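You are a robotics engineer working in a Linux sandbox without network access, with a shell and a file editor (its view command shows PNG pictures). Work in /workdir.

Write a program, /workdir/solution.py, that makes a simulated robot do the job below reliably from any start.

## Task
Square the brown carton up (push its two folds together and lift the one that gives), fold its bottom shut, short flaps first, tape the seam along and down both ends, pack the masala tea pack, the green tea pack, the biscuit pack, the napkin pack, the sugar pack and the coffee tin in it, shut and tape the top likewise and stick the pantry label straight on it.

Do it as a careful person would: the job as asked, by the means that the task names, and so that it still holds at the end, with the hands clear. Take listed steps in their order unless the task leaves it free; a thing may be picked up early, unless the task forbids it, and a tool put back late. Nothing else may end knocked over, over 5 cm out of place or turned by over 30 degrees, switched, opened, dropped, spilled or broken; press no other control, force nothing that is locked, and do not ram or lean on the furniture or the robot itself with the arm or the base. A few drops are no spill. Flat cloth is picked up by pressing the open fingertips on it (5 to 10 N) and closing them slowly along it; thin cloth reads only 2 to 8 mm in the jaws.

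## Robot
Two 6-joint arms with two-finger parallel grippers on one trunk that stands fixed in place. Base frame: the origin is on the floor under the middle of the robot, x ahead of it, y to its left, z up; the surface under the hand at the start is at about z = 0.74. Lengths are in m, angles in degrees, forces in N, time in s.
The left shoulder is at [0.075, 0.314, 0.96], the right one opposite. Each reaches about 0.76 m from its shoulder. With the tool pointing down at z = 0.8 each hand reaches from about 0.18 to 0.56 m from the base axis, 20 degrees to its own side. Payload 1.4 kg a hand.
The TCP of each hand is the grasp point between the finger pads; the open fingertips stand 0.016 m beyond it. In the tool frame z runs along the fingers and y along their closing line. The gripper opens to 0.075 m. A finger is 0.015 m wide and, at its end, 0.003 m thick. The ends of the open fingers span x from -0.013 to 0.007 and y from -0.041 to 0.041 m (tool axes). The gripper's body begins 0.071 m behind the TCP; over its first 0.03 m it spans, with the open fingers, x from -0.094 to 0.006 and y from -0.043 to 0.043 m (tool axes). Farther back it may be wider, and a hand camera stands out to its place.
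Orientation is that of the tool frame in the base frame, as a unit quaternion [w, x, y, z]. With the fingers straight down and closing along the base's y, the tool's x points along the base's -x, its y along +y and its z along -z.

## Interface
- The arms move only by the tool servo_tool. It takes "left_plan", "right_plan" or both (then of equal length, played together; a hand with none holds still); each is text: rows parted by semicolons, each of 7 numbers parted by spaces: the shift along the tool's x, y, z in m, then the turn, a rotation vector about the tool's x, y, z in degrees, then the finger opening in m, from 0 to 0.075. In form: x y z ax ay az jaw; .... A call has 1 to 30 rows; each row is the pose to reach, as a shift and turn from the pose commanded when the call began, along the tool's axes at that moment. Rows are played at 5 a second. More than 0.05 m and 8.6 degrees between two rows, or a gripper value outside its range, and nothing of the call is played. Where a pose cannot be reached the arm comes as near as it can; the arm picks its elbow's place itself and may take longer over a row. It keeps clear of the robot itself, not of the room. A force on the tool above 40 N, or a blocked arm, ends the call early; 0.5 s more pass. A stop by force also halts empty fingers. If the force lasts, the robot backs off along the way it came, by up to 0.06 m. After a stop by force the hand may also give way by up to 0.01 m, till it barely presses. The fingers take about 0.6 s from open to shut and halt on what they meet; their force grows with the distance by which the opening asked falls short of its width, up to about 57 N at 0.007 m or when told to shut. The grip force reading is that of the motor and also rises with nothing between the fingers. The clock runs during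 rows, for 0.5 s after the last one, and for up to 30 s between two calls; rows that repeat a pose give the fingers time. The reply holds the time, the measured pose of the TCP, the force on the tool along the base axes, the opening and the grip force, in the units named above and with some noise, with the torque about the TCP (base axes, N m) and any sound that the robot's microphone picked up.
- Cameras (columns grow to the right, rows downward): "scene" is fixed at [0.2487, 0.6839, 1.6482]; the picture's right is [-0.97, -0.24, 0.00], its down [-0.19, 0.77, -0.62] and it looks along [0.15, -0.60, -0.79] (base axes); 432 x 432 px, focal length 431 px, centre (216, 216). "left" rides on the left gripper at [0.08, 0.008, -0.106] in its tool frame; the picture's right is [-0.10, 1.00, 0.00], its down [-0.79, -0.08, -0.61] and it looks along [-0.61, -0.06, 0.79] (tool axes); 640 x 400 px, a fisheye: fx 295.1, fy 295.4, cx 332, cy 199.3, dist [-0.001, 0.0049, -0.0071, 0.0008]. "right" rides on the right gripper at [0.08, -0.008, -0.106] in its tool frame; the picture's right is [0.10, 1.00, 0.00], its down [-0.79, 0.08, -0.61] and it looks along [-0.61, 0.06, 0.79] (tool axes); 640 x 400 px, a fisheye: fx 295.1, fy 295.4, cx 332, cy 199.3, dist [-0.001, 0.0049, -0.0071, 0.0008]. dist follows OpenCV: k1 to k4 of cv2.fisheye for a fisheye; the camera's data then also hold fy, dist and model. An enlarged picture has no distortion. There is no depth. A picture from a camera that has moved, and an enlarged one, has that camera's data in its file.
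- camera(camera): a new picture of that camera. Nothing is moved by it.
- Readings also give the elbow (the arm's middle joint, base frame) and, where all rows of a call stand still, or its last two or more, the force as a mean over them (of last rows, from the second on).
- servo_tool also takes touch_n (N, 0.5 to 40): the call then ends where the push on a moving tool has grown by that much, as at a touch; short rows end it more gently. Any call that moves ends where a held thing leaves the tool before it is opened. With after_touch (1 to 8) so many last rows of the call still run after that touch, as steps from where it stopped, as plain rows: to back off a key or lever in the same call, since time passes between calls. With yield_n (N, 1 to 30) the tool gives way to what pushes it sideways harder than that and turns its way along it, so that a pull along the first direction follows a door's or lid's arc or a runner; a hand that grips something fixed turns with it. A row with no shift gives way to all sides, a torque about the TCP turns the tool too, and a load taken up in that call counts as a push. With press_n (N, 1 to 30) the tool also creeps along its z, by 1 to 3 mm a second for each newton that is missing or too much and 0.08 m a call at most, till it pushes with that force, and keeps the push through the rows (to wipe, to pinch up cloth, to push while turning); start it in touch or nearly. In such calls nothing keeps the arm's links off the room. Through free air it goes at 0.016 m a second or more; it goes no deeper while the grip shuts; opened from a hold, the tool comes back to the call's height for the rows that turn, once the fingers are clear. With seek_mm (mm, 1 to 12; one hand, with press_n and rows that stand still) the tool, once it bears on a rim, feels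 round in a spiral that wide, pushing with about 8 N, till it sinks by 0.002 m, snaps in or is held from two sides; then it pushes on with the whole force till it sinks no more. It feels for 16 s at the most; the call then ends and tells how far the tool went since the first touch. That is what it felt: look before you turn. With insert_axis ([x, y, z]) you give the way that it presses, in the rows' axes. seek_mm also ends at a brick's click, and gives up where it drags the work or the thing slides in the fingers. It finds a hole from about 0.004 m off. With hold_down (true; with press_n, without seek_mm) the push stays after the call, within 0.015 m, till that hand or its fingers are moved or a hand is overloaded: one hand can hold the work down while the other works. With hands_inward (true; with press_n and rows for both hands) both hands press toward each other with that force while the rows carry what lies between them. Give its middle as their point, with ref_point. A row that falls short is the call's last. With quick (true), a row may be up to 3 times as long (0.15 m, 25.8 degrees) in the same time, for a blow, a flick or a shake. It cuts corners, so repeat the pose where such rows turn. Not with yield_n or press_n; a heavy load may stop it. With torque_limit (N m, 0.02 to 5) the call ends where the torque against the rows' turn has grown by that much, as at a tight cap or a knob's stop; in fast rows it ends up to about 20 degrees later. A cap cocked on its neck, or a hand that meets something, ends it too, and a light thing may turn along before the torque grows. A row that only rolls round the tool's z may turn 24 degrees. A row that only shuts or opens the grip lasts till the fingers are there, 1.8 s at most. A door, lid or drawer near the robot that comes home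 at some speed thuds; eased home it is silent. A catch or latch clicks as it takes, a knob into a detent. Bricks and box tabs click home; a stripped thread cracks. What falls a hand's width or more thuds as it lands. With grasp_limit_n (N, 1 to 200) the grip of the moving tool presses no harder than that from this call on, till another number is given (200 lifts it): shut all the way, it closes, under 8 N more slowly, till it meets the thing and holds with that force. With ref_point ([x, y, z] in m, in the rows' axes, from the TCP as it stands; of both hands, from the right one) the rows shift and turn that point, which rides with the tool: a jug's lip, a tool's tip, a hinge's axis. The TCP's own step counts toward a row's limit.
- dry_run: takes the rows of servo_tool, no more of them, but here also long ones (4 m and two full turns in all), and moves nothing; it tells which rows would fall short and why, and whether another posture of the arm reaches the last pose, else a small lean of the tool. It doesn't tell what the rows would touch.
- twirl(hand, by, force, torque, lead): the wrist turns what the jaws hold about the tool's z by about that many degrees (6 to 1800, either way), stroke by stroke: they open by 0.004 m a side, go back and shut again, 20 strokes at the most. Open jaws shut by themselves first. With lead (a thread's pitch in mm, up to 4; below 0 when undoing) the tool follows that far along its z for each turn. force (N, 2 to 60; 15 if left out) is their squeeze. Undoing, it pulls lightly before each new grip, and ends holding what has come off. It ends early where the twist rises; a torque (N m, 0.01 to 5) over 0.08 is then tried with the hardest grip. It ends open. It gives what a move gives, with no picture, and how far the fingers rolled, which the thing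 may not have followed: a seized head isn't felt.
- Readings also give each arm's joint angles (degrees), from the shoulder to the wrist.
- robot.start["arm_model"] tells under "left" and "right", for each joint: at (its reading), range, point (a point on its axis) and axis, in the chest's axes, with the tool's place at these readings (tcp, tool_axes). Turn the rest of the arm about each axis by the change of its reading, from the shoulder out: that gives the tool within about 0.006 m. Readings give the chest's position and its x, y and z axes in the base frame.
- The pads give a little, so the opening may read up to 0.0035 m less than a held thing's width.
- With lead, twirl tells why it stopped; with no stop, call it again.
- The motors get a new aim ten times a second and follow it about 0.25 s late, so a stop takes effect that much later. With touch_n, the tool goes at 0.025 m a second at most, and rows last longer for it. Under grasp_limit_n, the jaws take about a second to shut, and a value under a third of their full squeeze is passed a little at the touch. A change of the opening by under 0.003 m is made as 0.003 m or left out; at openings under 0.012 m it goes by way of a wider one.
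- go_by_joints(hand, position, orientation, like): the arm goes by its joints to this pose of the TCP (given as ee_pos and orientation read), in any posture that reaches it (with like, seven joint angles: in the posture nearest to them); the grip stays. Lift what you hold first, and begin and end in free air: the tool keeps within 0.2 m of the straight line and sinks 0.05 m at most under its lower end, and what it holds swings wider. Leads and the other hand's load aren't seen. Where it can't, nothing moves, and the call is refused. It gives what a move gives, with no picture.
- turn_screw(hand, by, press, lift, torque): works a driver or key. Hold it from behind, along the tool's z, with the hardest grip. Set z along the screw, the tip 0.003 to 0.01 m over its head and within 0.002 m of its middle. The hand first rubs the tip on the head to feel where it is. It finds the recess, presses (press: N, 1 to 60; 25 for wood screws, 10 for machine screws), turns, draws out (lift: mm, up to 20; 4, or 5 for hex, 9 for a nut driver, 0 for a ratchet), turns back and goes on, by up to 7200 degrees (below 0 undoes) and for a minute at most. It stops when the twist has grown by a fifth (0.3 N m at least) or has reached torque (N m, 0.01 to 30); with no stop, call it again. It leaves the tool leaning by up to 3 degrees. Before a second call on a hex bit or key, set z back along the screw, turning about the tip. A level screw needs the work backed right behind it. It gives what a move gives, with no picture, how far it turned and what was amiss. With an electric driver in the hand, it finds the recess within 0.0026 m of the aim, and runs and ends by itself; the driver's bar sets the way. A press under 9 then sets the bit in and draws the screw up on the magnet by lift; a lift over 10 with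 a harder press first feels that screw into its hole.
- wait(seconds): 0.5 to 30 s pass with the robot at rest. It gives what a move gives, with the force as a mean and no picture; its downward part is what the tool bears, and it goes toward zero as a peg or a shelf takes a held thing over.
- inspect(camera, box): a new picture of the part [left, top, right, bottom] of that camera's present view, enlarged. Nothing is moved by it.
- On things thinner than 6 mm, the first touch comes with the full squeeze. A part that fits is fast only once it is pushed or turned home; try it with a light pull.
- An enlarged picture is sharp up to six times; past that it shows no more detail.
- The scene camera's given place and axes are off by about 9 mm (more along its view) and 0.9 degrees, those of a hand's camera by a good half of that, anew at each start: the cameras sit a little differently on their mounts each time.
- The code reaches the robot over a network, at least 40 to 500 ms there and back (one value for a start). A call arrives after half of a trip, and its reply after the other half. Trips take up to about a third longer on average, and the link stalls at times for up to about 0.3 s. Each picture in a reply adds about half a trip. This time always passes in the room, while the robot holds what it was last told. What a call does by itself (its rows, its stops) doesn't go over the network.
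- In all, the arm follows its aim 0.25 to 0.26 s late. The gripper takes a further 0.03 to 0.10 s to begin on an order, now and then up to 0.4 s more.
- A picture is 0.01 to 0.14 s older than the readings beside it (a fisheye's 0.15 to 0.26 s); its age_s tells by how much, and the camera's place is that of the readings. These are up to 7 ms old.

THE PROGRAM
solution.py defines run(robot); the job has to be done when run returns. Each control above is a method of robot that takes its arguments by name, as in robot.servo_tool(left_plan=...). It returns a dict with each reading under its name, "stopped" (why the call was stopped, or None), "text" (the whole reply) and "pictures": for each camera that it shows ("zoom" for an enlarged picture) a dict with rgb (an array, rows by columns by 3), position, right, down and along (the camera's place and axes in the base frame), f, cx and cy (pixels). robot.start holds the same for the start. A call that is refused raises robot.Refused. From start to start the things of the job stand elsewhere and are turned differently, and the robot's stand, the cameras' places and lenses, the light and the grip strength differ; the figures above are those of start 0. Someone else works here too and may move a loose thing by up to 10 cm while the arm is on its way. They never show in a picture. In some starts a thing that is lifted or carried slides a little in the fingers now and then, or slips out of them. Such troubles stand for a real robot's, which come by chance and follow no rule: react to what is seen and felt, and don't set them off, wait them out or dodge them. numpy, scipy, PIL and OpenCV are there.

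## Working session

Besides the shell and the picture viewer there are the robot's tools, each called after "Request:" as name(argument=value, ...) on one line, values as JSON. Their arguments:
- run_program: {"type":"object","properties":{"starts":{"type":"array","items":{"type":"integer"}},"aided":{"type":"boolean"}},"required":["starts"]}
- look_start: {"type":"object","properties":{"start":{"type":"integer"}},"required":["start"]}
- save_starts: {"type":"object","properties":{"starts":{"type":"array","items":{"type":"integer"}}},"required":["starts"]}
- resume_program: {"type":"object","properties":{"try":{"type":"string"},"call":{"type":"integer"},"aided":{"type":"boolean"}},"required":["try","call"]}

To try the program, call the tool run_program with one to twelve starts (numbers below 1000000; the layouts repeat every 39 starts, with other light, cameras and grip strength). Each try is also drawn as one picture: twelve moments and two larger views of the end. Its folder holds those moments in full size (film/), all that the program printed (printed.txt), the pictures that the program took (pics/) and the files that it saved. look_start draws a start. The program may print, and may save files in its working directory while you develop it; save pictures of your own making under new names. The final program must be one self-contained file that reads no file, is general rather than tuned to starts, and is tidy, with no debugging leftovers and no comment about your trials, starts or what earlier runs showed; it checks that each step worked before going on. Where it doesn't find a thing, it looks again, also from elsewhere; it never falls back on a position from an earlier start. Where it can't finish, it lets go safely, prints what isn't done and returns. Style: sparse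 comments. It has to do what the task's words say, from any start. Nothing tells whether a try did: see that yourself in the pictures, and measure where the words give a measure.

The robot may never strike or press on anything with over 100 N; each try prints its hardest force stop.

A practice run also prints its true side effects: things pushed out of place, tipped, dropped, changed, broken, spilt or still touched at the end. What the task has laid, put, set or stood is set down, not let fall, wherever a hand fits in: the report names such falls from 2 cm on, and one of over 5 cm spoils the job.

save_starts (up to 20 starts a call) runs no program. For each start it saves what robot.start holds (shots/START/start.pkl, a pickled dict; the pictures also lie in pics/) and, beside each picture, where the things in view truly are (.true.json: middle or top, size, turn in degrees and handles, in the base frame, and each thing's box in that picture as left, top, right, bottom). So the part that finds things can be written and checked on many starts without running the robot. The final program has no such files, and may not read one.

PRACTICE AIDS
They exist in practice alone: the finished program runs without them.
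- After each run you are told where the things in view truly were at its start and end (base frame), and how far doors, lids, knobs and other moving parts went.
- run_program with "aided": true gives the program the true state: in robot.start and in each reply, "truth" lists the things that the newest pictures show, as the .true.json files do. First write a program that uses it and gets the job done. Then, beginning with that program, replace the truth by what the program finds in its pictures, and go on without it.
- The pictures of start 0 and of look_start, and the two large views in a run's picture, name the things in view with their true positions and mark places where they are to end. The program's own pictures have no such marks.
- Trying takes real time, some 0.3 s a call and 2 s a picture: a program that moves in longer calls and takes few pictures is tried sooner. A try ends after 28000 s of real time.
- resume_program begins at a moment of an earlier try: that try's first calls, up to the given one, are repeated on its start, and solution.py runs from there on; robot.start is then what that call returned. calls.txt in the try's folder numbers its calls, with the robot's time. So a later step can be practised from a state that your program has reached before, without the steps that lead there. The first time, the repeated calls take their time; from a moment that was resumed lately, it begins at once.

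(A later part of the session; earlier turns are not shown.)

```bash
cd /workdir && cat src/e_carton.py src/f_scene.py src/g_goods.py
```

```text
LONG, WIDE, HIGH, FLAP, CARD = 0.2535, 0.1735, 0.101, 0.085, 0.0035
SIDES = ('near', 'far', 'left', 'right')
LYING = rot(Y, -90)


class Carton:
    """Its frame is at the middle of the rim that is up or faces the robot: z out of that end, y along the long walls."""

    def __init__(self, pose, skew=0.0, flaps=None, shut=False):
        self.pose, self.skew, self.shut = pose, skew, shut
        self.flaps = dict.fromkeys(SIDES, 0.0) | (flaps or {})
        self.depth = HIGH + (2 * CARD if shut else FLAP)

    def at(self, pose):
        return Carton(pose, self.skew, self.flaps, self.shut)

    def moved(self, dx, dy, turn):
        return self.at(Pose(self.pose.p + (dx, dy, 0), rot(Z, turn) @ self.pose.R))

    def skewed(self, skew):
        """The carton leaning by this much; a wall that lies on the table stays in place."""
        shift = WIDE / 2 * self.pose.R[2, 0] * vec(cosd(skew) - cosd(self.skew), sind(skew) - sind(self.skew), 0)
        return Carton(self.pose @ Pose(shift), skew, self.flaps, self.shut)

    def renamed(self):
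        """The same carton, with its sides named anew after it was turned half round."""
        flaps = {side: self.flaps[SIDES[k ^ 1]] for k, side in enumerate(SIDES)}
        return Carton(self.pose @ Pose(0 * Z, rot(Z, 180)), self.skew, flaps, self.shut)

    def middle(self):
        return self.pose @ (-HIGH / 2 * Z)

    def yaw(self):
        return math.degrees(math.atan2(-self.pose.R[0, 1], self.pose.R[1, 1]))

    def hinge(self, side):
        """The middle of a wall's rim, the outward direction and half the wall's length."""
        x, y, z = self.pose.R.T
        across = cosd(self.skew) * x + sind(self.skew) * y
        s = 1 if side in ('far', 'left') else -1
        if side in ('near', 'far'):
            return self.pose.p + s * WIDE / 2 * across, s * x, LONG / 2
        return self.pose.p + s * LONG / 2 * y, s * cross(z, across), WIDE / 2

    def boxes(self, but=None):
        boxes, z = [], self.pose.R[:, 2]
        for side in SIDES:
            middle, out, half = self.hinge(side)
            boxes.append((Pose(middle - self.depth / 2 * z, frame(z, x=out)), vec(0.002, half, self.depth / 2)))
            up = cosd(self.flaps[side]) * z - sind(self.flaps[side]) * out
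            if side != but:
                boxes.append((Pose(middle + FLAP / 2 * up, frame(up, y=cross(z, out))), vec(0.002, half, FLAP / 2)))
        return boxes

    def outline(self):
        """The convex parts that make up what is seen of it."""
        parts, rim, z = [], [], self.pose.R[:, 2]
        for side in SIDES:
            middle, out, half = self.hinge(side)
            ends = middle + CARD / 2 * out + np.outer((1, -1), cross(z, out)) * half
            parts.append(np.vstack([ends, ends + FLAP * (cosd(self.flaps[side]) * z - sind(self.flaps[side]) * out)]))
            rim += [ends, ends - self.depth * z]
        return parts + [np.vstack(rim)]


def find_carton(sight, guess, skews=None, flaps=()):
    """Fits the carton's outline, and with it its skew (from any of these) and the angles of these flaps."""
    def carton(x):
        c = guess.skewed(x[3]).moved(*x[:3])
        c.flaps.update(zip(flaps, x[4:]))
        return c

    def evidence(p):
        card = p.like('card', 'orange') if guess.flaps['near'] > 80 or guess.shut else p.like('card')
        return 2 * card - 1 + p.dark * (1 - card)

    patches = sight.patches(guess.middle(), 0.25, 288, 6)
    rest = vec(*[guess.flaps[side] for side in flaps])
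    shifts = ((0, 0), (0.04, 0), (-0.04, 0), (0, 0.04), (0, -0.04))
    fit = Fit(patches, evidence, lambda x: carton(x).outline(),
              [(*d, turn, skew, *rest) for d in shifts for turn in (0, -12, 12) for skew in skews or [guess.skew]],
              [0.01, 0.01, 4, 4 * bool(skews)] + [10] * len(flaps), lambda x: 1e-7 * np.sum((x[4:] - rest) ** 2))
    return carton(fit.x), fit.quality


def find_placard(points):
    """A box round the leaning board at the back, from the points seen on it."""
    points = points[(points[:, 2] > 0.79) & (points[:, 2] < 1.02) & (points[:, 0] > 0.5) & (points[:, 0] < 1.0) & (np.abs(points[:, 1] - 0.05) < 0.42)]
    if len(points) < 20:
        return []
    terms = np.c_[np.ones(len(points)), points[:, 1:] - (0, TABLE)]
    plane = least_squares(lambda c: (terms @ c - points[:, 0]) / 0.003, (np.median(points[:, 0]) - 0.06, 0, 0.4), loss='cauchy').x
    on = points[np.abs(terms @ plane - points[:, 0]) < 0.008]
    y = np.percentile(on[:, 1], (2, 98)).mean()
    foot = Pose([plane[0] + plane[1] * y, y, TABLE], frame(vec(plane[2], 0, 1), y=vec(plane[1], 1, 0)))
    return [box_of(foot, block((0, -0.225, 0), (0.1, 0.225, 0.3)))]


class Scene:
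    """Where the things on the table are."""

    def __init__(self, rig, views, points):
        sight = Sight(rig, views)
        self.fixed, self.goods, self.carton = find_placard(points), {}, None
        self.sheet, self.gun, self.label, self.sight = None, None, None, sight
        self.sheet = self.sure('carton', find_sheet(sight))
        self.gun = self.sure('tape gun', find_gun(sight, self.boxes()))
        self.label = self.sure('label', find_label(sight))
        self.fixed.append(box_of(self.label, FEEDER))
        for name in GOODS:
            self.goods[name] = self.sure(name, find_good(sight, name, self.boxes()))
        corners = np.vstack([pose @ (CORNERS * half) for pose, half in self.boxes()[len(self.fixed):]])
        self.low, self.high = corners[:, :2].min(0), corners[:, :2].max(0)
        bare = sight.plan(TABLE, lambda p: p.table)[30:90].mean(0) > 0.5
        self.high[1] = max(y for y, ok in zip(TABLETOP[0, :, 1], bare) if y < self.high[1] + (0.16 if ok else 0.0))
        self.low[0] = max(self.low[0], 0.19)

    @staticmethod
    def sure(name, found):
        if found[1] < 0.5:
            raise Failed(f'the {name} was not found')
        return found[0]

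    def boxes(self, *but):
        boxes = list(self.fixed) + [(pose, GOODS[name][1] / 2) for name, pose in self.goods.items() if name not in but]
        if self.sheet is not None and 'carton' not in but:
            boxes.append(box_of(self.sheet, SHEET[0]))
        if self.carton is not None and 'carton' not in but:
            boxes += self.carton.boxes()
        if self.gun is not None and 'gun' not in but:
            boxes += [box_of(self.gun, part) for part in GUN + [GUN_HEAD]]
        if self.label is not None:
            boxes.append(box_of(self.label, LABEL))
        return boxes

    def on_sheet(self, point, margin=0.0):
        return self.sheet is not None and gap(np.r_[point[:2], TABLE, 0][None], [(box_of(self.sheet, SHEET[0])[0], vec(0.1355, 0.2115, 1))]) < -margin

    def inland(self, points):
        """How far points lie within the part of the table that is known to bear things."""
        return np.minimum(points[..., :2] - self.low, self.high - points[..., :2]).min(-1)


def heading(arm, point):
    return math.degrees(math.atan2(point[1] - arm.base[1], point[0] - arm.base[0]))


def rest(rig, scene, *hands):
    for hand in hands or HANDS:
        if np.linalg.norm(rig.cmd[hand].p - sided(hand, *SURVEY[-1]).p) > 0.01:
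            rig.travel(hand, sided(hand, *SURVEY[-1]), scene.boxes(), jaw=OPEN if rig.load[hand] is None else None)


def meet(rig, scene, goals, jaw=0.0):
    """Both hands go to their poses, the first after the second has made way."""
    first, second = goals
    arm = rig.arm[first]
    if gap_between(arm.balls(arm.solve(goals[first])[0], rig.shape(first, OPEN)), rig.balls[second]) < 0.05:
        rest(rig, scene, second)
    for hand, goal in goals.items():
        rig.travel(hand, goal, scene.boxes(), jaw=jaw)


def vantage(rig, hand, points, boxes, normal=None):
    """A free pose from which the hand's camera has these points in view, and faces their normal if one is given."""
    arm, mount, lens, s = rig.arm[hand], rig.mount[hand], rig.lens[hand], 1 if hand == 'left' else -1
    here, options = arm.solve(rig.cmd[hand])[0], []
    for swerve, tilt, roll, far in itertools.product((0, -15, 15, -30, -45), (25, 40, 55, 70), range(-60, 61, 30), (0.3, 0.36, 0.42, 0.48)):
        aim = leaned(heading(arm, points.mean(0)) + s * swerve, tilt, s * roll)
        pose = Pose(points.mean(0) - far * aim[:, 2] - aim @ rot(Y, 22) @ mount.p, aim @ rot(Y, 22))
        q, reach = arm.solve(pose)
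        if reach > 8:
            seen = lens.sample(lens.pose @ (pose @ mount).inv() @ points[None], lens.free.astype(np.float32)).mean()
            seen += 0 if normal is None else min(-aim[:, 2] @ normal, 0.7)
            options.append((seen - 0.5 * far - abs(swerve) / 300 - np.abs(q - here).max() / 1500, q, pose))
    options.sort(key=lambda o: -o[0])
    return next((pose for _, q, pose in options if rig.room(hand, q, boxes, rig.shape(hand, OPEN)) > 0.03), sided(hand, *SURVEY[1]))


def overview(rig, scene, parts, hands=HANDS):
    """Each hand takes a picture of these shapes from its own side."""
    points = np.vstack(parts)
    for hand in hands:
        rig.travel(hand, vantage(rig, hand, points, scene.boxes()), scene.boxes(), jaw=OPEN)
    return Sight(rig, [rig.look(hand) for hand in hands])


def see_carton(rig, scene, **free):
    scene.sight = overview(rig, scene, scene.carton.outline())
    carton, quality = find_carton(scene.sight, scene.carton, **free)
    if quality < 0.7:
        carton, quality = find_carton(look_round(rig, scene), scene.carton, **free)
    if quality < 0.7:
        raise Failed('the carton does not stand as it should')
    scene.carton = carton
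    return carton


def see_sheet(rig, scene):
    pose, quality = find_sheet(overview(rig, scene, [scene.sheet @ SHEET[0]]), scene.sheet)
    if quality < 0.7:
        pose, quality = find_sheet(look_round(rig, scene))
    if quality < 0.7:
        raise Failed('the flat carton was lost')
    scene.sheet = pose
    return pose


def look_round(rig, scene, postures=(1, 2, 4, 6), hands=HANDS):
    """New pictures of the whole table."""
    views = []
    rest(rig, scene)
    for hand in hands:
        for pose in (sided(hand, *SURVEY[k]) for k in postures):
            if rig.clearance(hand, pose, scene.boxes(), OPEN) > 0.02:
                rig.travel(hand, pose, scene.boxes(), jaw=OPEN)
                views.append(rig.look(hand))
    return Sight(rig, views)


def reaching(rig, hand, point, tilts=(0, 10, 20, 30, 40, 50), roll=0):
    """The most upright pose with the TCP at this point that is well within reach."""
    poses = [Pose(point, leaned(heading(rig.arm[hand], point), tilt, roll)) for tilt in tilts]
    return next((p for p in poses if rig.arm[hand].margin(p, p.shifted(0.06 * Z)) > 8), None)


def feel_table(rig, scene):
    """Each hand touches the bare table at three places far apart."""
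    touches, views, boxes = [], [], scene.boxes()
    for hand in HANDS:
        spots = [reaching(rig, hand, p + (TABLE + 0.016) * Z, (0, 10, 20)) for p in TABLETOP[::4, ::4][outside(boxes, 0.032)[::4, ::4]]
                 if scene.inland(p) > 0.015 and p[0] > 0.24]
        spots = [p for p in spots if p and rig.room(hand, rig.arm[hand].solve(p.shifted(0.03 * Z))[0], boxes, hand_shape(0.0)) > 0.022][::2]
        if len(spots) < 3:
            continue
        for spot in max(itertools.combinations(spots[::1 + len(spots) // 40], 3), key=lambda c: abs(cross(c[1].p - c[0].p, c[2].p - c[0].p)[2])):
            rig.travel(hand, spot.shifted(0.05 * Z), boxes, jaw=0.0)
            views.append(rig.look(hand))
            rig.move(**{hand: spot.shifted(0.016 * Z)}, speed=0.08)
            if rig.touch(hand, -Z, 0.045):
                touches.append((hand, rig.reading(hand)))
            rig.move(**{hand: spot.shifted(0.06 * Z)})
        rest(rig, scene, hand)
    return touches, views


def take_stock(rig):
    """Checks the arms against what they see and feel, and finds the things."""
    for last in (False, True):
        views = survey(rig)
        points = calibrate(rig, views)
        rig.grey = {h: table_colour([v for v in views if v.hand == h]) for h in HANDS}
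        rig.lens = {v.hand: v for v in views}
        try:
            touches, more = feel_table(rig, Scene(rig, views, points))
            return Scene(rig, views, calibrate(rig, views + more, touches))
        except Failed:
            if last:
                raise


SOFT = 11
TILTS = (0, 10, -10, 20, -20, 30, 40)


def twins(name, pose):
    """The poses in which a good looks the same."""
    return [pose @ Pose(0 * Z, rot(Z, a)) for a in range(0, 360, 30 if name == TIN else 180)]


def grip_on(name, tilt, offset=0.0, lean=0):
    """The hand's pose in a good's frame."""
    height, R = GOODS[name][1][2], rot(X, lean) @ leaned(0, tilt)
    return Pose(vec(offset, 0, height / 2 - min(0.021, height - 0.01)) - R @ TIP, R)


def opening(name, slack):
    return min(OPEN, GOODS[name][1][1] + 2 * slack)


def hold_at(rig, hand, name, pose, grip, boxes):
    """The hand's pose with this grip on a good that stands at this pose, or None if it doesn't fit there."""
    for twin in twins(name, pose):
        at = twin @ grip
        if all(rig.clearance(hand, at.shifted(up * Z), boxes, opening(name, 0.008)) > 0.007 for up in (0.06, 0)):
            return at
    return None


def ways_to_take(rig, hand, name, pose, boxes, leans=(0, 12, -12)):
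    for lean, tilt in itertools.product(leans, TILTS):
        if hold_at(rig, hand, name, pose, grip_on(name, tilt, 0, lean), boxes):
            yield tilt, 0.0, lean


def see_good(rig, scene, name, hand):
    """Looks at a good from where the hand is. True if it is about where it was thought to be."""
    old = scene.goods[name]
    others = [(pose, GOODS[n][1] / 2) for n, pose in scene.goods.items() if n != name]
    pose, quality = find_good(Sight(rig, [rig.look(hand)]), name, others, old)
    if quality < 0.5:
        find_again(rig, scene, name)
        return False
    scene.goods[name] = Pose(pose.p, old.R if name == TIN else pose.R)
    return np.linalg.norm(pose.p - old.p) < 0.025 and (name == TIN or abs(wrap(yaw_of(pose) - yaw_of(old), 180)) < 25)


def find_again(rig, scene, name):
    taken = scene.boxes(name, 'carton')
    for postures in ((1, 2, 4, 6), (0, 3, 5, 6)):
        pose, quality = find_good(look_round(rig, scene, postures), name, taken)
        if quality > 0.5:
            scene.goods[name] = pose.shifted(SHEET_TOP * Z * scene.on_sheet(pose.p))
            return
    raise Failed(f'the {name} was lost')


def pick(rig, scene, name, hand, way):
    """Takes a good and lifts it a little. Returns the grip, or None if the good has moved or was missed."""
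    boxes, size = scene.boxes(name), GOODS[name][1]
    at = hold_at(rig, hand, name, scene.goods[name], grip_on(name, *way), boxes)
    rest(rig, scene, HANDS[hand == 'left'])
    rig.travel(hand, at.shifted(0.06 * Z), scene.boxes(), jaw=OPEN)
    if not see_good(rig, scene, name, hand):
        return None
    at = min((twin @ grip_on(name, *way) for twin in twins(name, scene.goods[name])), key=lambda p: angle(p.R, at.R))
    jaw = next((j for j in (opening(name, 0.014), opening(name, 0.011)) if rig.clearance(hand, at, boxes, j) > 0.007), opening(name, 0.008))
    rig.move(**{hand: (at.shifted(0.035 * Z), jaw)}, speed=0.1)
    trim = rig.settle(hand, at.shifted(0.035 * Z), within=0.003)
    rig.move(**{hand: at.shifted(trim)}, speed=0.06)
    if not rig.ended and rig.pose(hand).p[2] < at.p[2] + 0.009:
        rig.settle(hand, at, within=0.003)
        rig.move(**{hand: [0.0] * 6}, grasp_limit_n=SOFT)
        if abs(rig.width(hand) - size[1]) < 0.008:
            grip = (at @ grip_on(name, *way).inv()).inv() @ Pose(rig.pose(hand).p, at.R)
            grip = Pose(grip.p * (1, 0, 1), grip_on(name, way[0]).R) if not way[2] else grip_on(name, *way[:2])
            rig.move(**{hand: rig.cmd[hand].shifted(0.06 * Z)}, speed=0.08)
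            if holding(rig, hand, name):
                rig.load[hand] = np.c_[grip.inv() @ (CORNERS * (size / 2 - 0.006)), np.full(8, 0.006)]
                return grip
    rig.move(**{hand: [jaw, jaw, at.shifted(0.07 * Z)]}, speed=0.1)
    return None


def holding(rig, hand, name):
    return rig.width(hand) > GOODS[name][1][1] - 0.012


def let_go(rig, hand, jaw):
    rig.load[hand] = None
    rig.move(**{hand: [jaw] * 4})


def put(rig, scene, name, hand, grip, goal):
    """Carries a good to a pose on the table and sets it down. False if it slipped out on the way."""
    boxes = scene.boxes(name)
    at = hold_at(rig, hand, name, goal, grip, boxes) or max((twin @ grip for twin in twins(name, goal)), key=lambda p: rig.clearance(hand, p, boxes))
    rig.travel(hand, at.shifted(0.06 * Z), boxes, speed=0.15)
    if not holding(rig, hand, name):
        rig.load[hand] = None
        find_again(rig, scene, name)
        return False
    rig.move(**{hand: at.shifted(0.015 * Z)}, speed=0.08)
    trim = rig.settle(hand, at.shifted(0.015 * Z), within=0.003)
    rig.move(**{hand: at.shifted(trim - 0.003 * Z)}, speed=0.04)
    let_go(rig, hand, opening(name, 0.008))
    rig.move(**{hand: at.shifted(0.06 * Z)}, speed=0.1)
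    scene.goods[name] = goal
    return True


def free_spots(scene, name, zones, spacing):
    """Poses on the table, clear of these zones and with room for the fingers, the nearest first."""
    size, here = GOODS[name][1], scene.goods[name].p
    spaces = [cv2.distanceTransform(free.astype(np.uint8), cv2.DIST_L2, 5) * 0.005 - size[1] / 2 - margin for free, margin in (
        (outside(scene.boxes(name)), spacing), (outside(zones) & (scene.inland(TABLETOP) > 0.006), 0.004))]
    space, spots = np.minimum(*spaces), []
    for yaw in (0,) if name == TIN else range(0, 180, 30):
        i, j = np.round((size[0] - size[1] + 0.01) / 0.01 * vec(cosd(yaw), sind(yaw))).astype(int)
        free = np.minimum.reduce([np.roll(space, (s * i, s * j), (0, 1)) for s in (-1, 0, 1)])[::2, ::2] > 0
        spots += [flat((*p[:2], yaw), TABLE + size[2] / 2) for p in TABLETOP[::2, ::2][free] if p[1] > 0 and math.hypot(p[0] - 0.06, p[1] - 0.3) < 0.57]
    return sorted(spots, key=lambda s: np.linalg.norm(s.p - here))


def handy(rig, name, pose, boxes):
    return next(ways_to_take(rig, 'left', name, pose, boxes, (0,)), None) is not None


def plan_carry(rig, scene, name, spots, hands=HANDS):
    """The hand, its way of gripping and the goal with which a good gets to the first spot that will do."""
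    boxes = scene.boxes(name)
    ways = [(hand, way) for hand in hands for way in itertools.islice(ways_to_take(rig, hand, name, scene.goods[name], boxes), 4)]
    for spot in spots if ways else ():
        for hand, way in ways:
            if hold_at(rig, hand, name, spot, grip_on(name, way[0]), boxes):
                return hand, way, spot
    return None


def fingertip_on(rig, hand, points, boxes):
    """The hand's axes for pressing its shut fingertips down on all of these points."""
    for tilt, roll in itertools.product((20, 30, 40, 50, 57, 64), (0, 60, -60, 90, -90)):
        R = leaned(heading(rig.arm[hand], points[0]), tilt, roll)
        if all(rig.clearance(hand, against(p, Z, R), boxes, tips=False) > 0.008 for p in (points[0] + 0.035 * Z, points[0], points[-1])):
            return R
    return None


def pressed_along(rig, hand, path, press, pull):
    """Commands under which the fingertips press down and then pull along a path."""
    way = unit(path[-1].p - path[0].p)
    return [rig.arm[hand].braced(p, [(p @ TIP, press * Z - (k > 0) * pull * way)]) for k, p in enumerate(path)]


def plan_drag(rig, scene, name):
    """The hand, its axes and the goal with which a good is drawn to where it is easier to take."""
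    start, boxes, size = scene.goods[name], scene.boxes(name), GOODS[name][1]
    outline = np.c_[CORNERS * (size / 2 - 0.012) * (1, 1, 0), np.full(8, 0.012)]
    outline = np.vstack([outline[::2], outline[::2] * (0, 1, 1, 1)])

    def room(pose):
        return gap(np.c_[pose @ outline[:, :3] - (size[2] / 2 - 0.003) * Z, outline[:, 3]], boxes)

    options = []
    for hand, heading in itertools.product(HANDS, range(90, 271, 15)):
        for far in np.arange(0.015, 0.25, 0.015):
            goal = start.shifted(far * rot(Z, heading) @ X)
            if room(goal) < min(0.008, room(start)) or scene.inland(goal.p) < 0.05:
                break
            reach = np.linalg.norm((goal.p - rig.arm[hand].base)[:2])
            if far > 0.025:
                options.append((max(reach, 0.47) + 0.15 * far + 0.02 * (hand == 'right') + max(0.03 - room(goal), 0), hand, goal))
    options.sort(key=lambda o: o[0])
    for sure in (True, False):
        for _, hand, goal in options[:150]:
            if not sure or next(ways_to_take(rig, hand, name, goal, boxes), None):
                R = fingertip_on(rig, hand, [p @ (size[2] / 2 * Z) for p in (start, goal)], boxes)
                if R is not None:
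                    return hand, R, goal
    return None


def drag(rig, scene, name, hand, R, goal):
    """Presses the shut fingertips on a good and draws it over the table."""
    top = GOODS[name][1][2] / 2 * Z
    rest(rig, scene, HANDS[hand == 'left'])
    rig.travel(hand, against(scene.goods[name].p + top + 0.03 * Z, Z, R), scene.boxes(), jaw=OPEN)
    if not see_good(rig, scene, name, hand):
        return
    start, way = scene.goods[name], goal.p - scene.goods[name].p
    above = against(start.p + top + 0.012 * Z - 0.005 * unit(way), Z, R)
    rig.move(**{hand: [0.0, 0.0, above]}, speed=0.08)
    rig.settle(hand, above, within=0.003)
    if rig.touch(hand, -Z, 0.035):
        at = rig.pose(hand)
        rig.move(**{hand: pressed_along(rig, hand, [at.shifted(t * way) for t in np.linspace(0, 1, 6)], 4, 1.5)}, speed=0.05)
        scene.goods[name] = start.shifted((rig.pose(hand).p - at.p) * (1, 1, 0))
    rig.move(**{hand: [rig.pose(hand), (rig.pose(hand).shifted(0.05 * Z), OPEN)]}, speed=0.08)
    see_good(rig, scene, name, hand)


def in_zones(name, pose, zones):
    return not outside(zones)[~outside([(pose, GOODS[name][1] / 2 - 0.009)])].all()


def plan_clearing(rig, scene, name, zones, later):
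    """The next move that brings a good nearer to a free spot where the left hand can take it later."""
    boxes = scene.boxes(name, 'carton') + later
    spots = (s for spacing in (0.03, 0.016) for s in free_spots(scene, name, zones, spacing) if s.p[1] > 0.21 or handy(rig, name, s, boxes))
    if plan := plan_carry(rig, scene, name, spots, ['left']):
        return plan
    if scene.goods[name].p[1] < 0.05 and not any(scene.on_sheet(p.p) for p in scene.goods.values()):
        z = TABLE + SHEET_TOP + GOODS[name][1][2] / 2
        spots = [flat((x, y, yaw), z) for x in (0.32, 0.35, 0.38, 0.29, 0.41, 0.44) for y in (0, -0.04) for yaw in (90, 60, 120, 0, 30, 150)]
        return plan_carry(rig, scene, name, (s for s in spots if scene.on_sheet(s.p, 0.05) and handy(rig, name, s, scene.boxes(name))), ['right'])
    return None


def clear(rig, scene, zones, later, urgent=None):
    """Moves the goods out of the zones, to where they can be taken while the boxes in later stand on the table."""
    for _ in range(24):
        if urgent:
            todo = [n for n, p in scene.goods.items() if in_zones(n, p, urgent)]
        else:
            todo = [n for n, p in scene.goods.items()
                    if in_zones(n, p, zones) or p.p[1] < 0.2 and not handy(rig, n, p, scene.boxes(n, 'carton') + later)]
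        if not todo:
            return
        todo.sort(key=lambda n: (not scene.on_sheet(scene.goods[n].p), -scene.goods[n].p[1]))
        for name in todo:
            if plan := plan_clearing(rig, scene, name, zones, later):
                if grip := pick(rig, scene, name, *plan[:2]):
                    put(rig, scene, name, plan[0], grip, plan[2])
                break
        else:
            name, plan = next(((n, plan) for n in todo if (plan := plan_drag(rig, scene, n))), (None, None))
            if plan is None:
                break
            drag(rig, scene, name, *plan)
    raise Failed('no room could be made for the carton')
```

```bash
cd /workdir && cat src/h_square.py src/i_turn.py src/j_flaps.py
```

```text
def plan_stations(scene):
    """Where the flat carton is squared up, where the carton is worked on and where it is packed."""
    solid = scene.boxes('carton', *GOODS)
    edge = np.array([(x, y, 0.01, 0) for x in np.linspace(-0.135, 0.135, 10) for y in np.linspace(-0.297, 0.127, 15)])
    poke = np.array([(x, -0.325, z, 0.015) for x in (-0.05, 0, 0.05, 0.09) for z in (0.02, 0.06)])

    def room(pose, balls):
        return gap(np.c_[pose @ balls[:, :3], balls[:, 3]], solid)

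    least = min(room(scene.sheet, edge) - 0.002, 0.008)
    options = [flat((x, y, yaw), TABLE) for x in np.arange(0.34, 0.43, 0.01) for y in np.arange(-0.06, 0.07, 0.01) for yaw in (0, -8, 8)]
    options.sort(key=lambda p: abs(p.p[0] - max(0.36, scene.low[0] + 0.07)) + 0.5 * p.p[1] + abs(yaw_of(p)) / 300)
    for pose in options:
        if room(pose, edge) > 0.012 and room(pose, poke) > 0.012 and all(room(scene.sheet.toward(pose, t), edge) > least for t in (0.1, 0.25, 0.5, 0.75)):
            x = max(0.35, scene.low[0] + 0.1)
            return pose, flat((x, -0.03, 0), TABLE), flat((x - 0.02, 0.05, 0), TABLE)
    raise Failed('there is no room for the flat carton')


def slide_sheet(rig, scene, goal):
    """Both hands press their fingertips on the flat carton and slide it."""
    for _ in range(4):
        start = see_sheet(rig, scene)
        if np.linalg.norm(start.p - goal.p) < 0.014 and angle(start.R, goal.R) < 4:
            return
        paths = {}
        for hand, y in (('left', 0.07), ('right', -0.2)):
            spot = vec(np.clip(0.38 - (start.p[0] + goal.p[0]) / 2, -0.09, 0.09), y, SHEET_TOP)
            points = [start.toward(goal, t) @ spot for t in np.linspace(0, 1, 6)]
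            R = fingertip_on(rig, hand, points, scene.boxes('carton'))
            if R is None:
                raise Failed('the flat carton is out of reach')
            above = against(points[0] + 0.014 * Z, Z, R)
            rig.travel(hand, above.shifted(0.02 * Z), scene.boxes(), jaw=0.0)
            rig.move(**{hand: above}, speed=0.08)
            rig.touch(hand, -Z, 0.04)
            paths[hand] = [rig.pose(hand).shifted(p - points[0]) for p in points]
        rig.move(**{h: pressed_along(rig, h, paths[h], 5, 1.8) for h in HANDS}, speed=0.06)
        rig.move(**{h: [rig.pose(h), rig.pose(h).shifted(0.05 * Z)] for h in HANDS}, speed=0.08)
        scene.sheet = goal
    raise Failed('the flat carton could not be brought into place')


def lying_on(sheet, skew):
    return Carton(sheet @ Pose(vec(-HIGH / 2, 0, (WIDE + CARD) / 2), LYING)).skewed(skew)


def fold_open(rig, scene, sheet, start, height, hold):
    """One fingertip backs the left fold. The other hand pushes the right fold up and over, till the creases have set."""
    poke, pivot, floor = vec(-0.003, -OPEN / 2, 0.016), -LONG / 2, 0.0

    def backing(y, z, tilt=-35):
        return against(sheet @ vec(0, y, z), Z, sheet.R @ rot(X, tilt) @ leaned())

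    def poking(y, z, tilt=18, push=0.0, press=0.0):
        R, p = sheet.R @ rot(X, tilt) @ leaned(), sheet @ vec(0, y, z)
        return rig.arm['right'].braced(Pose(p - R @ poke, R), [(p, -push * sheet.R[:, 1]), (p + OPEN * R[:, 1], press * Z)])

    def tip():
        return sheet.inv() @ (rig.pose('right') @ poke)

    def swung(a, firm=1.0, away=0.0):
        """The fingers astride the fold, with the wall raised by this angle."""
        depth, tilt = np.interp(a, (10, 45), (-0.004, 0.015)), np.interp(a, (12, 45), (18, 12))
        push = np.interp(a, (20, 30, 45, 65, 100, 104, 135), (15, 13, 8, 4.5, 4, 2, 1))
        press = np.interp(a, (12, 30, 85, 100, 104, 135), (0, 1, 3, 6, 8, 5))
        y = pivot - WIDE * cosd(a) + depth * min(0.2, cosd(a) / sind(a)) - CARD / 2 * (a > 45)
        return poking(y - away, floor + CARD + WIDE * sind(a) - depth + away, tilt, firm * push, firm * press)

    rig.travel('left', backing(0.141, 0.04), scene.boxes(), jaw=0.0)
    rig.travel('right', swung(start, 0, 0.03) if start > 15 else poking(-0.318, 0.045), scene.boxes(), jaw=OPEN)
    rig.move(left=backing(0.141, 0.012), speed=0.06)
    rig.move(left=backing(0.141, -0.009), speed=0.04)
    if start <= 15:
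        rig.move(right=poking(-0.318, 0.014), speed=0.06)
        rig.touch('right', -Z, 0.04)
        floor = tip()[2] - 0.0008
        rig.move(right=poking(-0.318, floor + height + 0.002), speed=0.03)
        sag = floor + height - tip()[2]
        rig.move(right=poking(-0.258, floor + height + 0.002 + sag), speed=0.04)
        pivot = tip()[1] + WIDE - 0.003
        rig.move(right=poking(tip()[1], floor + height + 0.006, 18, 9), speed=0.06); rp(rig,'poked')
    else:
        rig.move(right=swung(start, 0), speed=0.06)
    rig.move(right=[swung(a) for a in (12, 20, 30, 45, 55) if a > start] or swung(start), speed=0.06); rp(rig,f'55 {tip()} {pivot:.3f}')
    if tip()[1] > pivot - WIDE * cosd(42):
        rig.move(right=[swung(a) for a in (65, 85, 100, 104) if a > start], speed=0.08); rp(rig,104)
        rig.move(left=[backing(0.19, 0.03, -40), backing(0.25, 0.1, -45), backing(0.30, 0.2, -45)])
        rig.move(right=[swung(a) for a in (120, 134)], speed=0.08); rp(rig,135)
        rig.wait(hold); rp(rig,'held')
        rig.move(right=[swung(a, 0.15) for a in (132, 120, 105, 92)] + [swung(85, 0), swung(85, 0, 0.04)], speed=0.08)
        return 0.0
    rig.move(right=[swung(30, 0.2), swung(12, 0), swung(12, 0, 0.03)], speed=0.08)
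    rig.move(left=backing(0.15, 0.05))
    return -85.0


def square_up(rig, scene):
    sheet, start = see_sheet(rig, scene), 0
    for height, hold in ((0.010, 30), (0.008, 30), (0.012, 30), (0.009, 30), (0.011, 30)):
        scene.carton, scene.sheet = lying_on(sheet, fold_open(rig, scene, sheet, start, height, hold)), None
        carton = see_carton(rig, scene, skews=(0, -15, -35, -55, -70, -85))
        if carton.skew > -4:
            return
        start, sheet = 90 + carton.skew, flat((*carton.skewed(0).middle()[:2], carton.yaw()), TABLE)
    raise Failed('the carton could not be squared up')


def make_room(rig, scene):
    """Clears the middle of the table and brings the flat carton there."""
    square, scene.bench, scene.stowage = plan_stations(scene)
    zones = [box_of(square, block((-0.145, -0.36, 0), (0.145, 0.14, 0))), box_of(square, block((-0.05, 0, 0), (0.07, 0.175, 0))),
             (flat((0.4, scene.bench.p[1], 0), TABLE), vec(0.12, 0.15, 0)), (scene.stowage, vec(0.1, 0.14, 0))]
    zones += [(scene.bench @ flat((0, 0, yaw), 0), vec(0.07, 0.16, 0)) for yaw in (0, 45, 90, 135)]
    later = [(scene.stowage.shifted(0.093 * Z), vec(0.09, 0.13, 0.093))]
    sweep = [box_of(scene.sheet.toward(square, t), SHEET[0] * (1.06, 1.03, 1) + 0.004 * Y) for t in (0.1, 0.4, 0.7, 1)]
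    clear(rig, scene, zones + sweep, later, urgent=sweep)
    slide_sheet(rig, scene, square)
    clear(rig, scene, zones, later)


LEANS = np.array([rot(Z, az) @ rot(Y, -tilt) @ frame(-Z, x=-X) @ rot(Z, roll)
                  for az in range(-90, 91, 15) for tilt in range(10, 71, 10) for roll in range(-150, 151, 15)])


def ease(rig, hand, pose, boxes, others=(), shape=hand_shape(0.0)):
    """0 for a pose well within reach and clear of everything, less for a tight one."""
    q, reach = rig.arm[hand].solve(pose)
    if reach < 4:
        return -99
    balls = rig.arm[hand].balls(q, shape)
    room = min([gap(balls[18:], boxes + FRAME)] + [gap_between(balls, b) - 0.01 for b in others])
    return min(reach - 15, 0) + 1000 * min(room - 0.018, 0)


def plan_tips(rig, hand, side, path, spot, axis, swings):
    """The hand's pose along a path of the carton, with its shut fingertips on a spot of a wall.
    They grip only with their outer edge, so the closing line lies in the plane of the tool's tilt."""
    def at(R, swing, t, away=0.0):
        c = path(t)
        middle, out, _ = c.hinge(side)
        point = middle + c.pose.R @ spot + (CARD / 2 + away) * out
        return against(point, out, rot(axis, np.interp(t, (0, 0.5, 1), swing)) @ R), point, out

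    out = path(0.5).hinge(side)[1]
    boxes = {t: path(t).boxes() for t in (0, 0.5, 1)}
    best = (-25, None, None)
    for (k, swing), off, phase, s in itertools.product(enumerate(swings), (50, 57, 44), range(-100, 101, 10), (1, -1)):
        R = frame(-cosd(off) * out - sind(off) * rot(out, phase) @ Z, y=s * out)
        score = -abs(off - 50) / 3 - 4 * k - abs(phase) / 100
        for t in boxes:
            if score > best[0]:
                score += ease(rig, hand, at(R, swing, t)[0], boxes[t])
        best = max(best, (score, R, swing), key=lambda b: b[0])
    if best[1] is None:
        raise Failed('the carton is out of reach')
    if best[0]<-3: print('tips',hand,round(best[0]),best[2],Pose(0*Z,best[1]))
    return functools.partial(at, *best[1:])


def squeeze_along(rig, scene, path, spot, axis, swings, force):
    """Both hands squeeze the carton between their fingertips and take it along a path.
    They turn about the axis by the first of the swings (angles at start, middle and end) that they can."""
    sides = sorted(SIDES, key=lambda side: -path(0.5).hinge(side)[1][1])[::3]
    tips = {hand: plan_tips(rig, hand, side, path, spot, axis, swings) for hand, side in zip(HANDS, sides)}

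    def at(hand, t, away=0.0, push=0.0):
        pose, point, out = tips[hand](t, away)
        return rig.arm[hand].braced(pose, [(point, push * out)])

    meet(rig, scene, {h: at(h, 0, 0.025) for h in HANDS})
    rig.move(**{h: [at(h, 0), at(h, 0, 0, force)] for h in HANDS}, speed=0.05)
    steps = np.linspace(0, 1, 3 + round(angle(path(0).pose.R, path(1).pose.R) / 10))[1:]
    for t in steps if axis[2]<.5 else ():
        rig.move(**{h: at(h, t, 0, force) for h in HANDS}, speed=0.06, spin=25); rp(rig,f'tip {t:.1f}')
    if axis[2]>.5: rig.move(**{h: [at(h, t, 0, force) for t in steps] for h in HANDS}, speed=0.06, spin=25)
    rig.move(**{h: [at(h, 1), at(h, 1, 0.03)] for h in HANDS}, speed=0.06)
    scene.carton = path(1)


def shove(rig, scene, dx, dy, turn):
    carton = scene.carton

    def path(t):
        c = carton.moved(0, 0, t * turn)
        return c.moved(*(carton.middle() - c.middle())[:2] + t * vec(dx, dy), 0)

    squeeze_along(rig, scene, path, -HIGH / 2 * Z, Z, [vec(-turn, 0, turn) * share for share in (0.5, 0.4, 0.3)], 4)


def tip_over(rig, scene):
    """Rolls the carton over its far edge, with the fingertips on its end walls as an axle."""
    carton, spot = scene.carton, vec(-0.035, 0, -0.044)
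    ahead, axis, _ = carton.pose.R.T
    edge = vec(WIDE / 2, 0, -carton.depth)

    def reach(a):
        return (rot(Y, a) @ (spot - edge))[0]

    def path(t):
        a = 90 * t
        slid = reach(a) - reach(0) - (reach(np.clip(a, 22, 72)) - reach(22))
        return carton.at(Pose(carton.pose @ edge - slid * ahead, rot(axis, a) @ carton.pose.R) @ Pose(-edge))

    squeeze_along(rig, scene, path, spot, axis, [(-lead, 0, 0) for lead in (48, 40, 30)], 7)
    scene.carton = Carton(Pose(scene.carton.pose @ (-HIGH * Z), rot(Z, carton.yaw()) @ LYING), shut=True)


def turn_upright(rig, scene):
    tip_over(rig, scene)
    see_carton(rig, scene)
    print(stand_up(rig, scene, scene.stowage))
    see_carton(rig, scene)


def bring(rig, scene, goal, near=0.015, askew=5, **free):
    """Slides the carton till its middle and its yaw are those of the goal; half turns go clockwise."""
    for _ in range(9):
        yaw = scene.carton.yaw()
        miss, turn = (goal.p - scene.carton.middle())[:2], wrap(yaw_of(goal) - yaw + 60) - 60
        if np.linalg.norm(miss) < near and abs(turn) < askew:
            return
        way = math.copysign(1, turn)
        lag = 3 * (abs(turn) > 3)
        shove(rig, scene, *miss, way * (lag + min(abs(turn), 57 - (way * yaw + 12) % 45)))
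        see_carton(rig, scene, **free)
    raise Failed('the carton could not be brought into place')


def stand_up(rig, scene, goal):
    """Pinches the upper flap of the lying carton, swings that end up and sets the carton down."""
    carton = scene.carton
    crease = Pose(carton.hinge('far')[0], rot(Z, carton.yaw()))
    foot = crease @ vec(carton.depth, 0, -WIDE)

    def raised(a, lift=0.0):
        R = crease.R @ rot(Y, a)
        return Pose(foot - R @ vec(carton.depth, 0, -WIDE) + lift * Z, R)

    def carried(a, end, lift):
        p = raised(a, lift).p
        p[:2] = raised(15).p[:2] + (end - raised(15).p[:2]) * max((a - 15) / 75, 0) ** 1.5
        return Pose(p, raised(a).R)

    def pinch(K, pitch, way, jaw=0.0, back=0.0):
        R = K.R @ rot(Y, pitch)
        grip = K @ (-FLAP * X) + (0.03 - back) * R[:, 0] + max(jaw / 2 - 0.008, 0) * R[:, 2]
        return Pose(grip, frame(R @ rot(Z, way[0]) @ X, y=way[1] * R[:, 2]))

    def path(way, end):
        swing = [pinch(carried(a, end, 0.012), max(30 - a, 0) / 2, way) for a in (25, 40, 55, 70, 82, 90)]
        return [pinch(crease, 30, way, 0.06, 0.05), pinch(crease, 30, way, 0.06), pinch(raised(15), 15, way)] + swing + [pinch(carried(90, end, -0.004), 0, way)]

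    options = []
    for hand, swerve, flip, short in itertools.product(HANDS, (-40, -30, -20, 20, 30, 40), (1, -1), (0, 0.02, 0.04)):
        end = goal.p[:2] + (WIDE / 2 - short) * crease.R[:2, 0]
        poses = path((swerve, flip), end)
        reach = rig.arm[hand].margin(*poses)
        if reach > 4:
            room = min(rig.clearance(hand, p, scene.boxes('carton'), 0.06) for p in poses[:3])
            options.append((min(reach, 12) + 1000 * min(room, 0.018) - 200 * short - abs(swerve) / 10, hand, poses, end))
    if not options:
        raise Failed('the flap to lift the carton by is out of reach')
    _, hand, poses, end = max(options, key=lambda o: o[0])
    rest(rig, scene, HANDS[hand == 'left'])
    rig.travel(hand, poses[0], scene.boxes(), jaw=0.06)
    rig.move(**{hand: poses[1]}, speed=0.06)
    rig.move(**{hand: [(poses[2], 0.012), 0.0, 0.0, 0.0, 0.0]}, speed=0.06, grasp_limit_n=25); rp(rig,'pinched')
    held = 0.0008 < rig.width(hand) < 0.007
    if held:
        rig.move(**{hand: poses[3:-1]}, speed=0.08, spin=25); rp(rig,'hang')
        rig.move(**{hand: poses[-1]}, speed=0.04); rp(rig,'down')
        scene.carton = carton.at(Pose([*goal.p[:2], TABLE + carton.depth], crease.R)).moved(*end - WIDE / 2 * crease.R[:2, 0] - goal.p[:2], 0)
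    else:
        rig.move(**{hand: (poses[1], 0.06)}, speed=0.06)
    away = rig.cmd[hand] @ Pose(-0.055 * Z)
    rig.move(**{hand: [0.035, 0.035, 0.035, away]}, speed=0.08)
    return held


CREASED = 48


def ramp_of(R, out):
    """Slope of the shut fingers' underside, from the tip inward, and the point on it that meets a flap's edge."""
    p = FINGERS @ R.T
    depth = p @ (cosd(30) * Z + sind(30) * out)
    tip, back = p[depth[:6].argmin()], p[18 + depth[18:24].argmin()]
    inward, up = (tip - back) @ out, back[2] - tip[2]
    if math.hypot(inward, up) < 0.027:
        return 90.0, None
    return math.degrees(math.atan2(up, inward)) % 360, tip + (back - tip) * 0.02 / math.hypot(inward, up)


def on_flap(hinge, out, R, a):
    """The hand's pose and its point of touch with the flap folded by a: first on its edge, then on its face."""
    up, face = cosd(a) * Z - sind(a) * out, sind(a) * Z + cosd(a) * out
    slope, point = ramp_of(R, out)
    if a < 90 - slope:
        touch = hinge + FLAP * up
        return Pose(touch - point, R), touch
    touch = hinge + 0.062 * up + CARD / 2 * face
    return against(touch, face, R), touch


def plan_crease(rig, scene, hand, side):
    """The place on the hinge and the hand's axes for pressing a flap over by its edge."""
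    middle, out, half = scene.carton.hinge(side)
    along, boxes, arm = cross(Z, out), scene.boxes('carton') + scene.carton.boxes(but=side), rig.arm[hand]
    options = []
    for R in LEANS:
        slope = ramp_of(R, out)[0]
        if 25 < slope < 58 and arm.margin(on_flap(middle + 0.03 * Z, out, R, 0)[0]) > 6:
            give = arm.give(on_flap(middle, out, R, 0)[0], cosd(slope) * Z + sind(slope) * out)
            for shift in (0, -0.03, 0.03):
                hinge = middle + shift * along
                score = min(ease(rig, hand, on_flap(hinge, out, R, a)[0], boxes) for a in (0, CREASED))
                options.append((score - abs(slope - 42) / 2 - 100 * abs(shift) - 15000 * half * give, hinge, R))
    if not options:
        raise Failed(f'the {side} flap is out of reach')
    return max(options, key=lambda o: o[0])


def plan_stop(rig, scene, hand, side, aim, others):
    """A pose in which the hand backs this wall, as nearly opposite the aim as may be."""
    middle, out, half = scene.carton.hinge(side)
    along, boxes = cross(Z, out), scene.boxes()
    wanted = (aim - middle) @ along
    options = []
    for shift in np.clip(wanted + vec(0, -0.03, 0.03, -0.06, 0.06), 0.025 - half, half - 0.025):
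        point = middle + shift * along - 0.022 * Z + CARD / 2 * out
        for R in LEANS[LEANS[:, :, 2] @ out < 0.1][::2]:
            pose = against(point, out, R)
            options.append((ease(rig, hand, pose, boxes, others) - 150 * abs(shift - wanted) - 3 * R[2, 2], pose, point))
    return max(options, key=lambda o: o[0])


def crease_flap(rig, scene, side, hand):
    """One hand breaks the flap's crease by pressing on its edge while the other backs the opposite wall."""
    other, carton = HANDS[hand == 'left'], scene.carton
    score, hinge, R = plan_crease(rig, scene, hand, side)
    _, out, half = carton.hinge(side)
    slope = ramp_of(R, out)[0]

    def at(a, moment=0.0, lift=0.0):
        pose, touch = on_flap(hinge + lift * Z, out, R, a)
        lean = slope - np.interp(a, (15, CREASED), (3, 15))
        force = 2 * half * moment / (FLAP * sind(lean + a)) * (cosd(lean) * Z + sind(lean) * out)
        return rig.arm[hand].braced(pose, [(touch, force)]), force @ out

    pusher = [rig.arm[hand].balls(rig.arm[hand].solve(at(a)[0])[0], hand_shape(0.0)) for a in (0, CREASED)]
    s2, stop, point = plan_stop(rig, scene, other, SIDES[SIDES.index(side) ^ 1], hinge, pusher)
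    print('fold', side, round(score), Pose(hinge, R), round(slope), 'stop', round(s2), stop)
    meet(rig, scene, {other: stop.shifted(-0.02 * out), hand: at(0, lift=0.03)[0]})
    rig.move(**{hand: at(0)[0], other: stop}, speed=0.06)
    for a, moment in ((0, 1.0), (12, 2.8), (30, 2.8), (CREASED, 2.2), (CREASED, 3.2), (CREASED, 4.2), (CREASED, 5.2)):
        pose, push = at(a, moment)
        rig.move(**{hand: pose, other: rig.arm[other].braced(stop, [(point, -max(push - 2.0, 0) * out)])}, speed=0.06)
        behind = (rig.pose(hand).p - at(CREASED)[0].p) @ (cosd(slope) * Z + sind(slope) * out)
        if a == CREASED: rp(rig,f'{side} {moment} {behind:.3f}')
        if rig.ended or a == CREASED and behind < 0.006:
            break
    rig.move(**{hand: [at(30)[0], at(10, lift=0.035)[0]], other: [stop, stop.shifted(-0.02 * out)]}, speed=0.08)
    carton.flaps[side] = CREASED / 2


def leaning(carton, hand, tilt, lean):
    """Fingers closing across the carton, the hand tilted to its own side and leaning toward the robot."""
    s = 1 if hand == 'left' else -1
    return carton.pose.R @ rot(Y, -lean) @ rot(X, -s * tilt) @ frame(-Z, x=s * Y)


def press_flaps(rig, scene, sides, end, hold):
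    """Both hands press a pair of creased flaps down and keep them there till the folds have set."""
    carton = scene.carton

    def at(hand, a, moment=0.0, lift=0.0):
        side = sides[hand == 'right']
        middle, out, half = carton.hinge(side)
        short = side in ('left', 'right')
        middle = middle + (0 if short else 0.045 if hand == 'left' else -0.045) * carton.pose.R[:, 1]
        up, face = cosd(a) * Z - sind(a) * out, sind(a) * Z + cosd(a) * out
        touch = middle + 0.064 * up + CARD / 2 * face + lift * Z
        pose = against(touch, face, leaning(carton, hand, 30 if short else 42, 12))
        return rig.arm[hand].braced(pose, [(touch, 2 * half * moment / 0.064 * face)])

    def both(*steps, speed=0.06):
        return rig.move(**{h: [at(h, *step) for step in steps] for h in HANDS}, speed=speed)

    first = max(min(carton.flaps[side] for side in sides) - 24, 0)
    meet(rig, scene, {h: at(h, first, 0, 0.01) for h in HANDS})
    both(*[(a, np.interp(a, (25, 60), (0.3, 1.5))) for a in [a for a in (25, 45, 65, 90, 115) if first < a < end] + [end]])
    rig.wait(hold)
    rp(rig,f'held {end} {hold} lag {[round(1000*(rig.pose(h).p-at(h,end).p)[2]) for h in HANDS]}')
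    both((end - 25,), (end - 50,), (45, 0, 0.01), (30, 0, 0.04), speed=0.08); rp(rig,'rest')
    carton.flaps.update(dict.fromkeys(sides, 0.6 * end))


def fold_flaps(rig, scene):
    """Folds the short flaps in till they stay flat, then the long ones as far as they will stay."""
    for sides, hands, end, wanted in ((('left', 'right'), HANDS, 145, 82), (('near', 'far'), HANDS, 94, 45)):
        for _ in range(3):
            for side, hand in sorted(zip(sides, hands), key=lambda pair: pair[0] != 'far'):
                for _ in range(3):
                    if scene.carton.flaps[side] < 16:
                        crease_flap(rig, scene, side, hand)
                        see_carton(rig, scene, flaps=sides)
                if scene.carton.flaps[side] < 16:
                    raise Failed(f'the {side} flap could not be folded')
            press_flaps(rig, scene, sides, end, 25)
            scene.carton.skew = 0.0
            see_carton(rig, scene, flaps=sides)
            if min(scene.carton.flaps[side] for side in sides) > wanted:
                break
            end += 3
        else:
            raise Failed('the flaps do not stay folded')
        bring(rig, scene, scene.bench, near=0.03, askew=8)
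```

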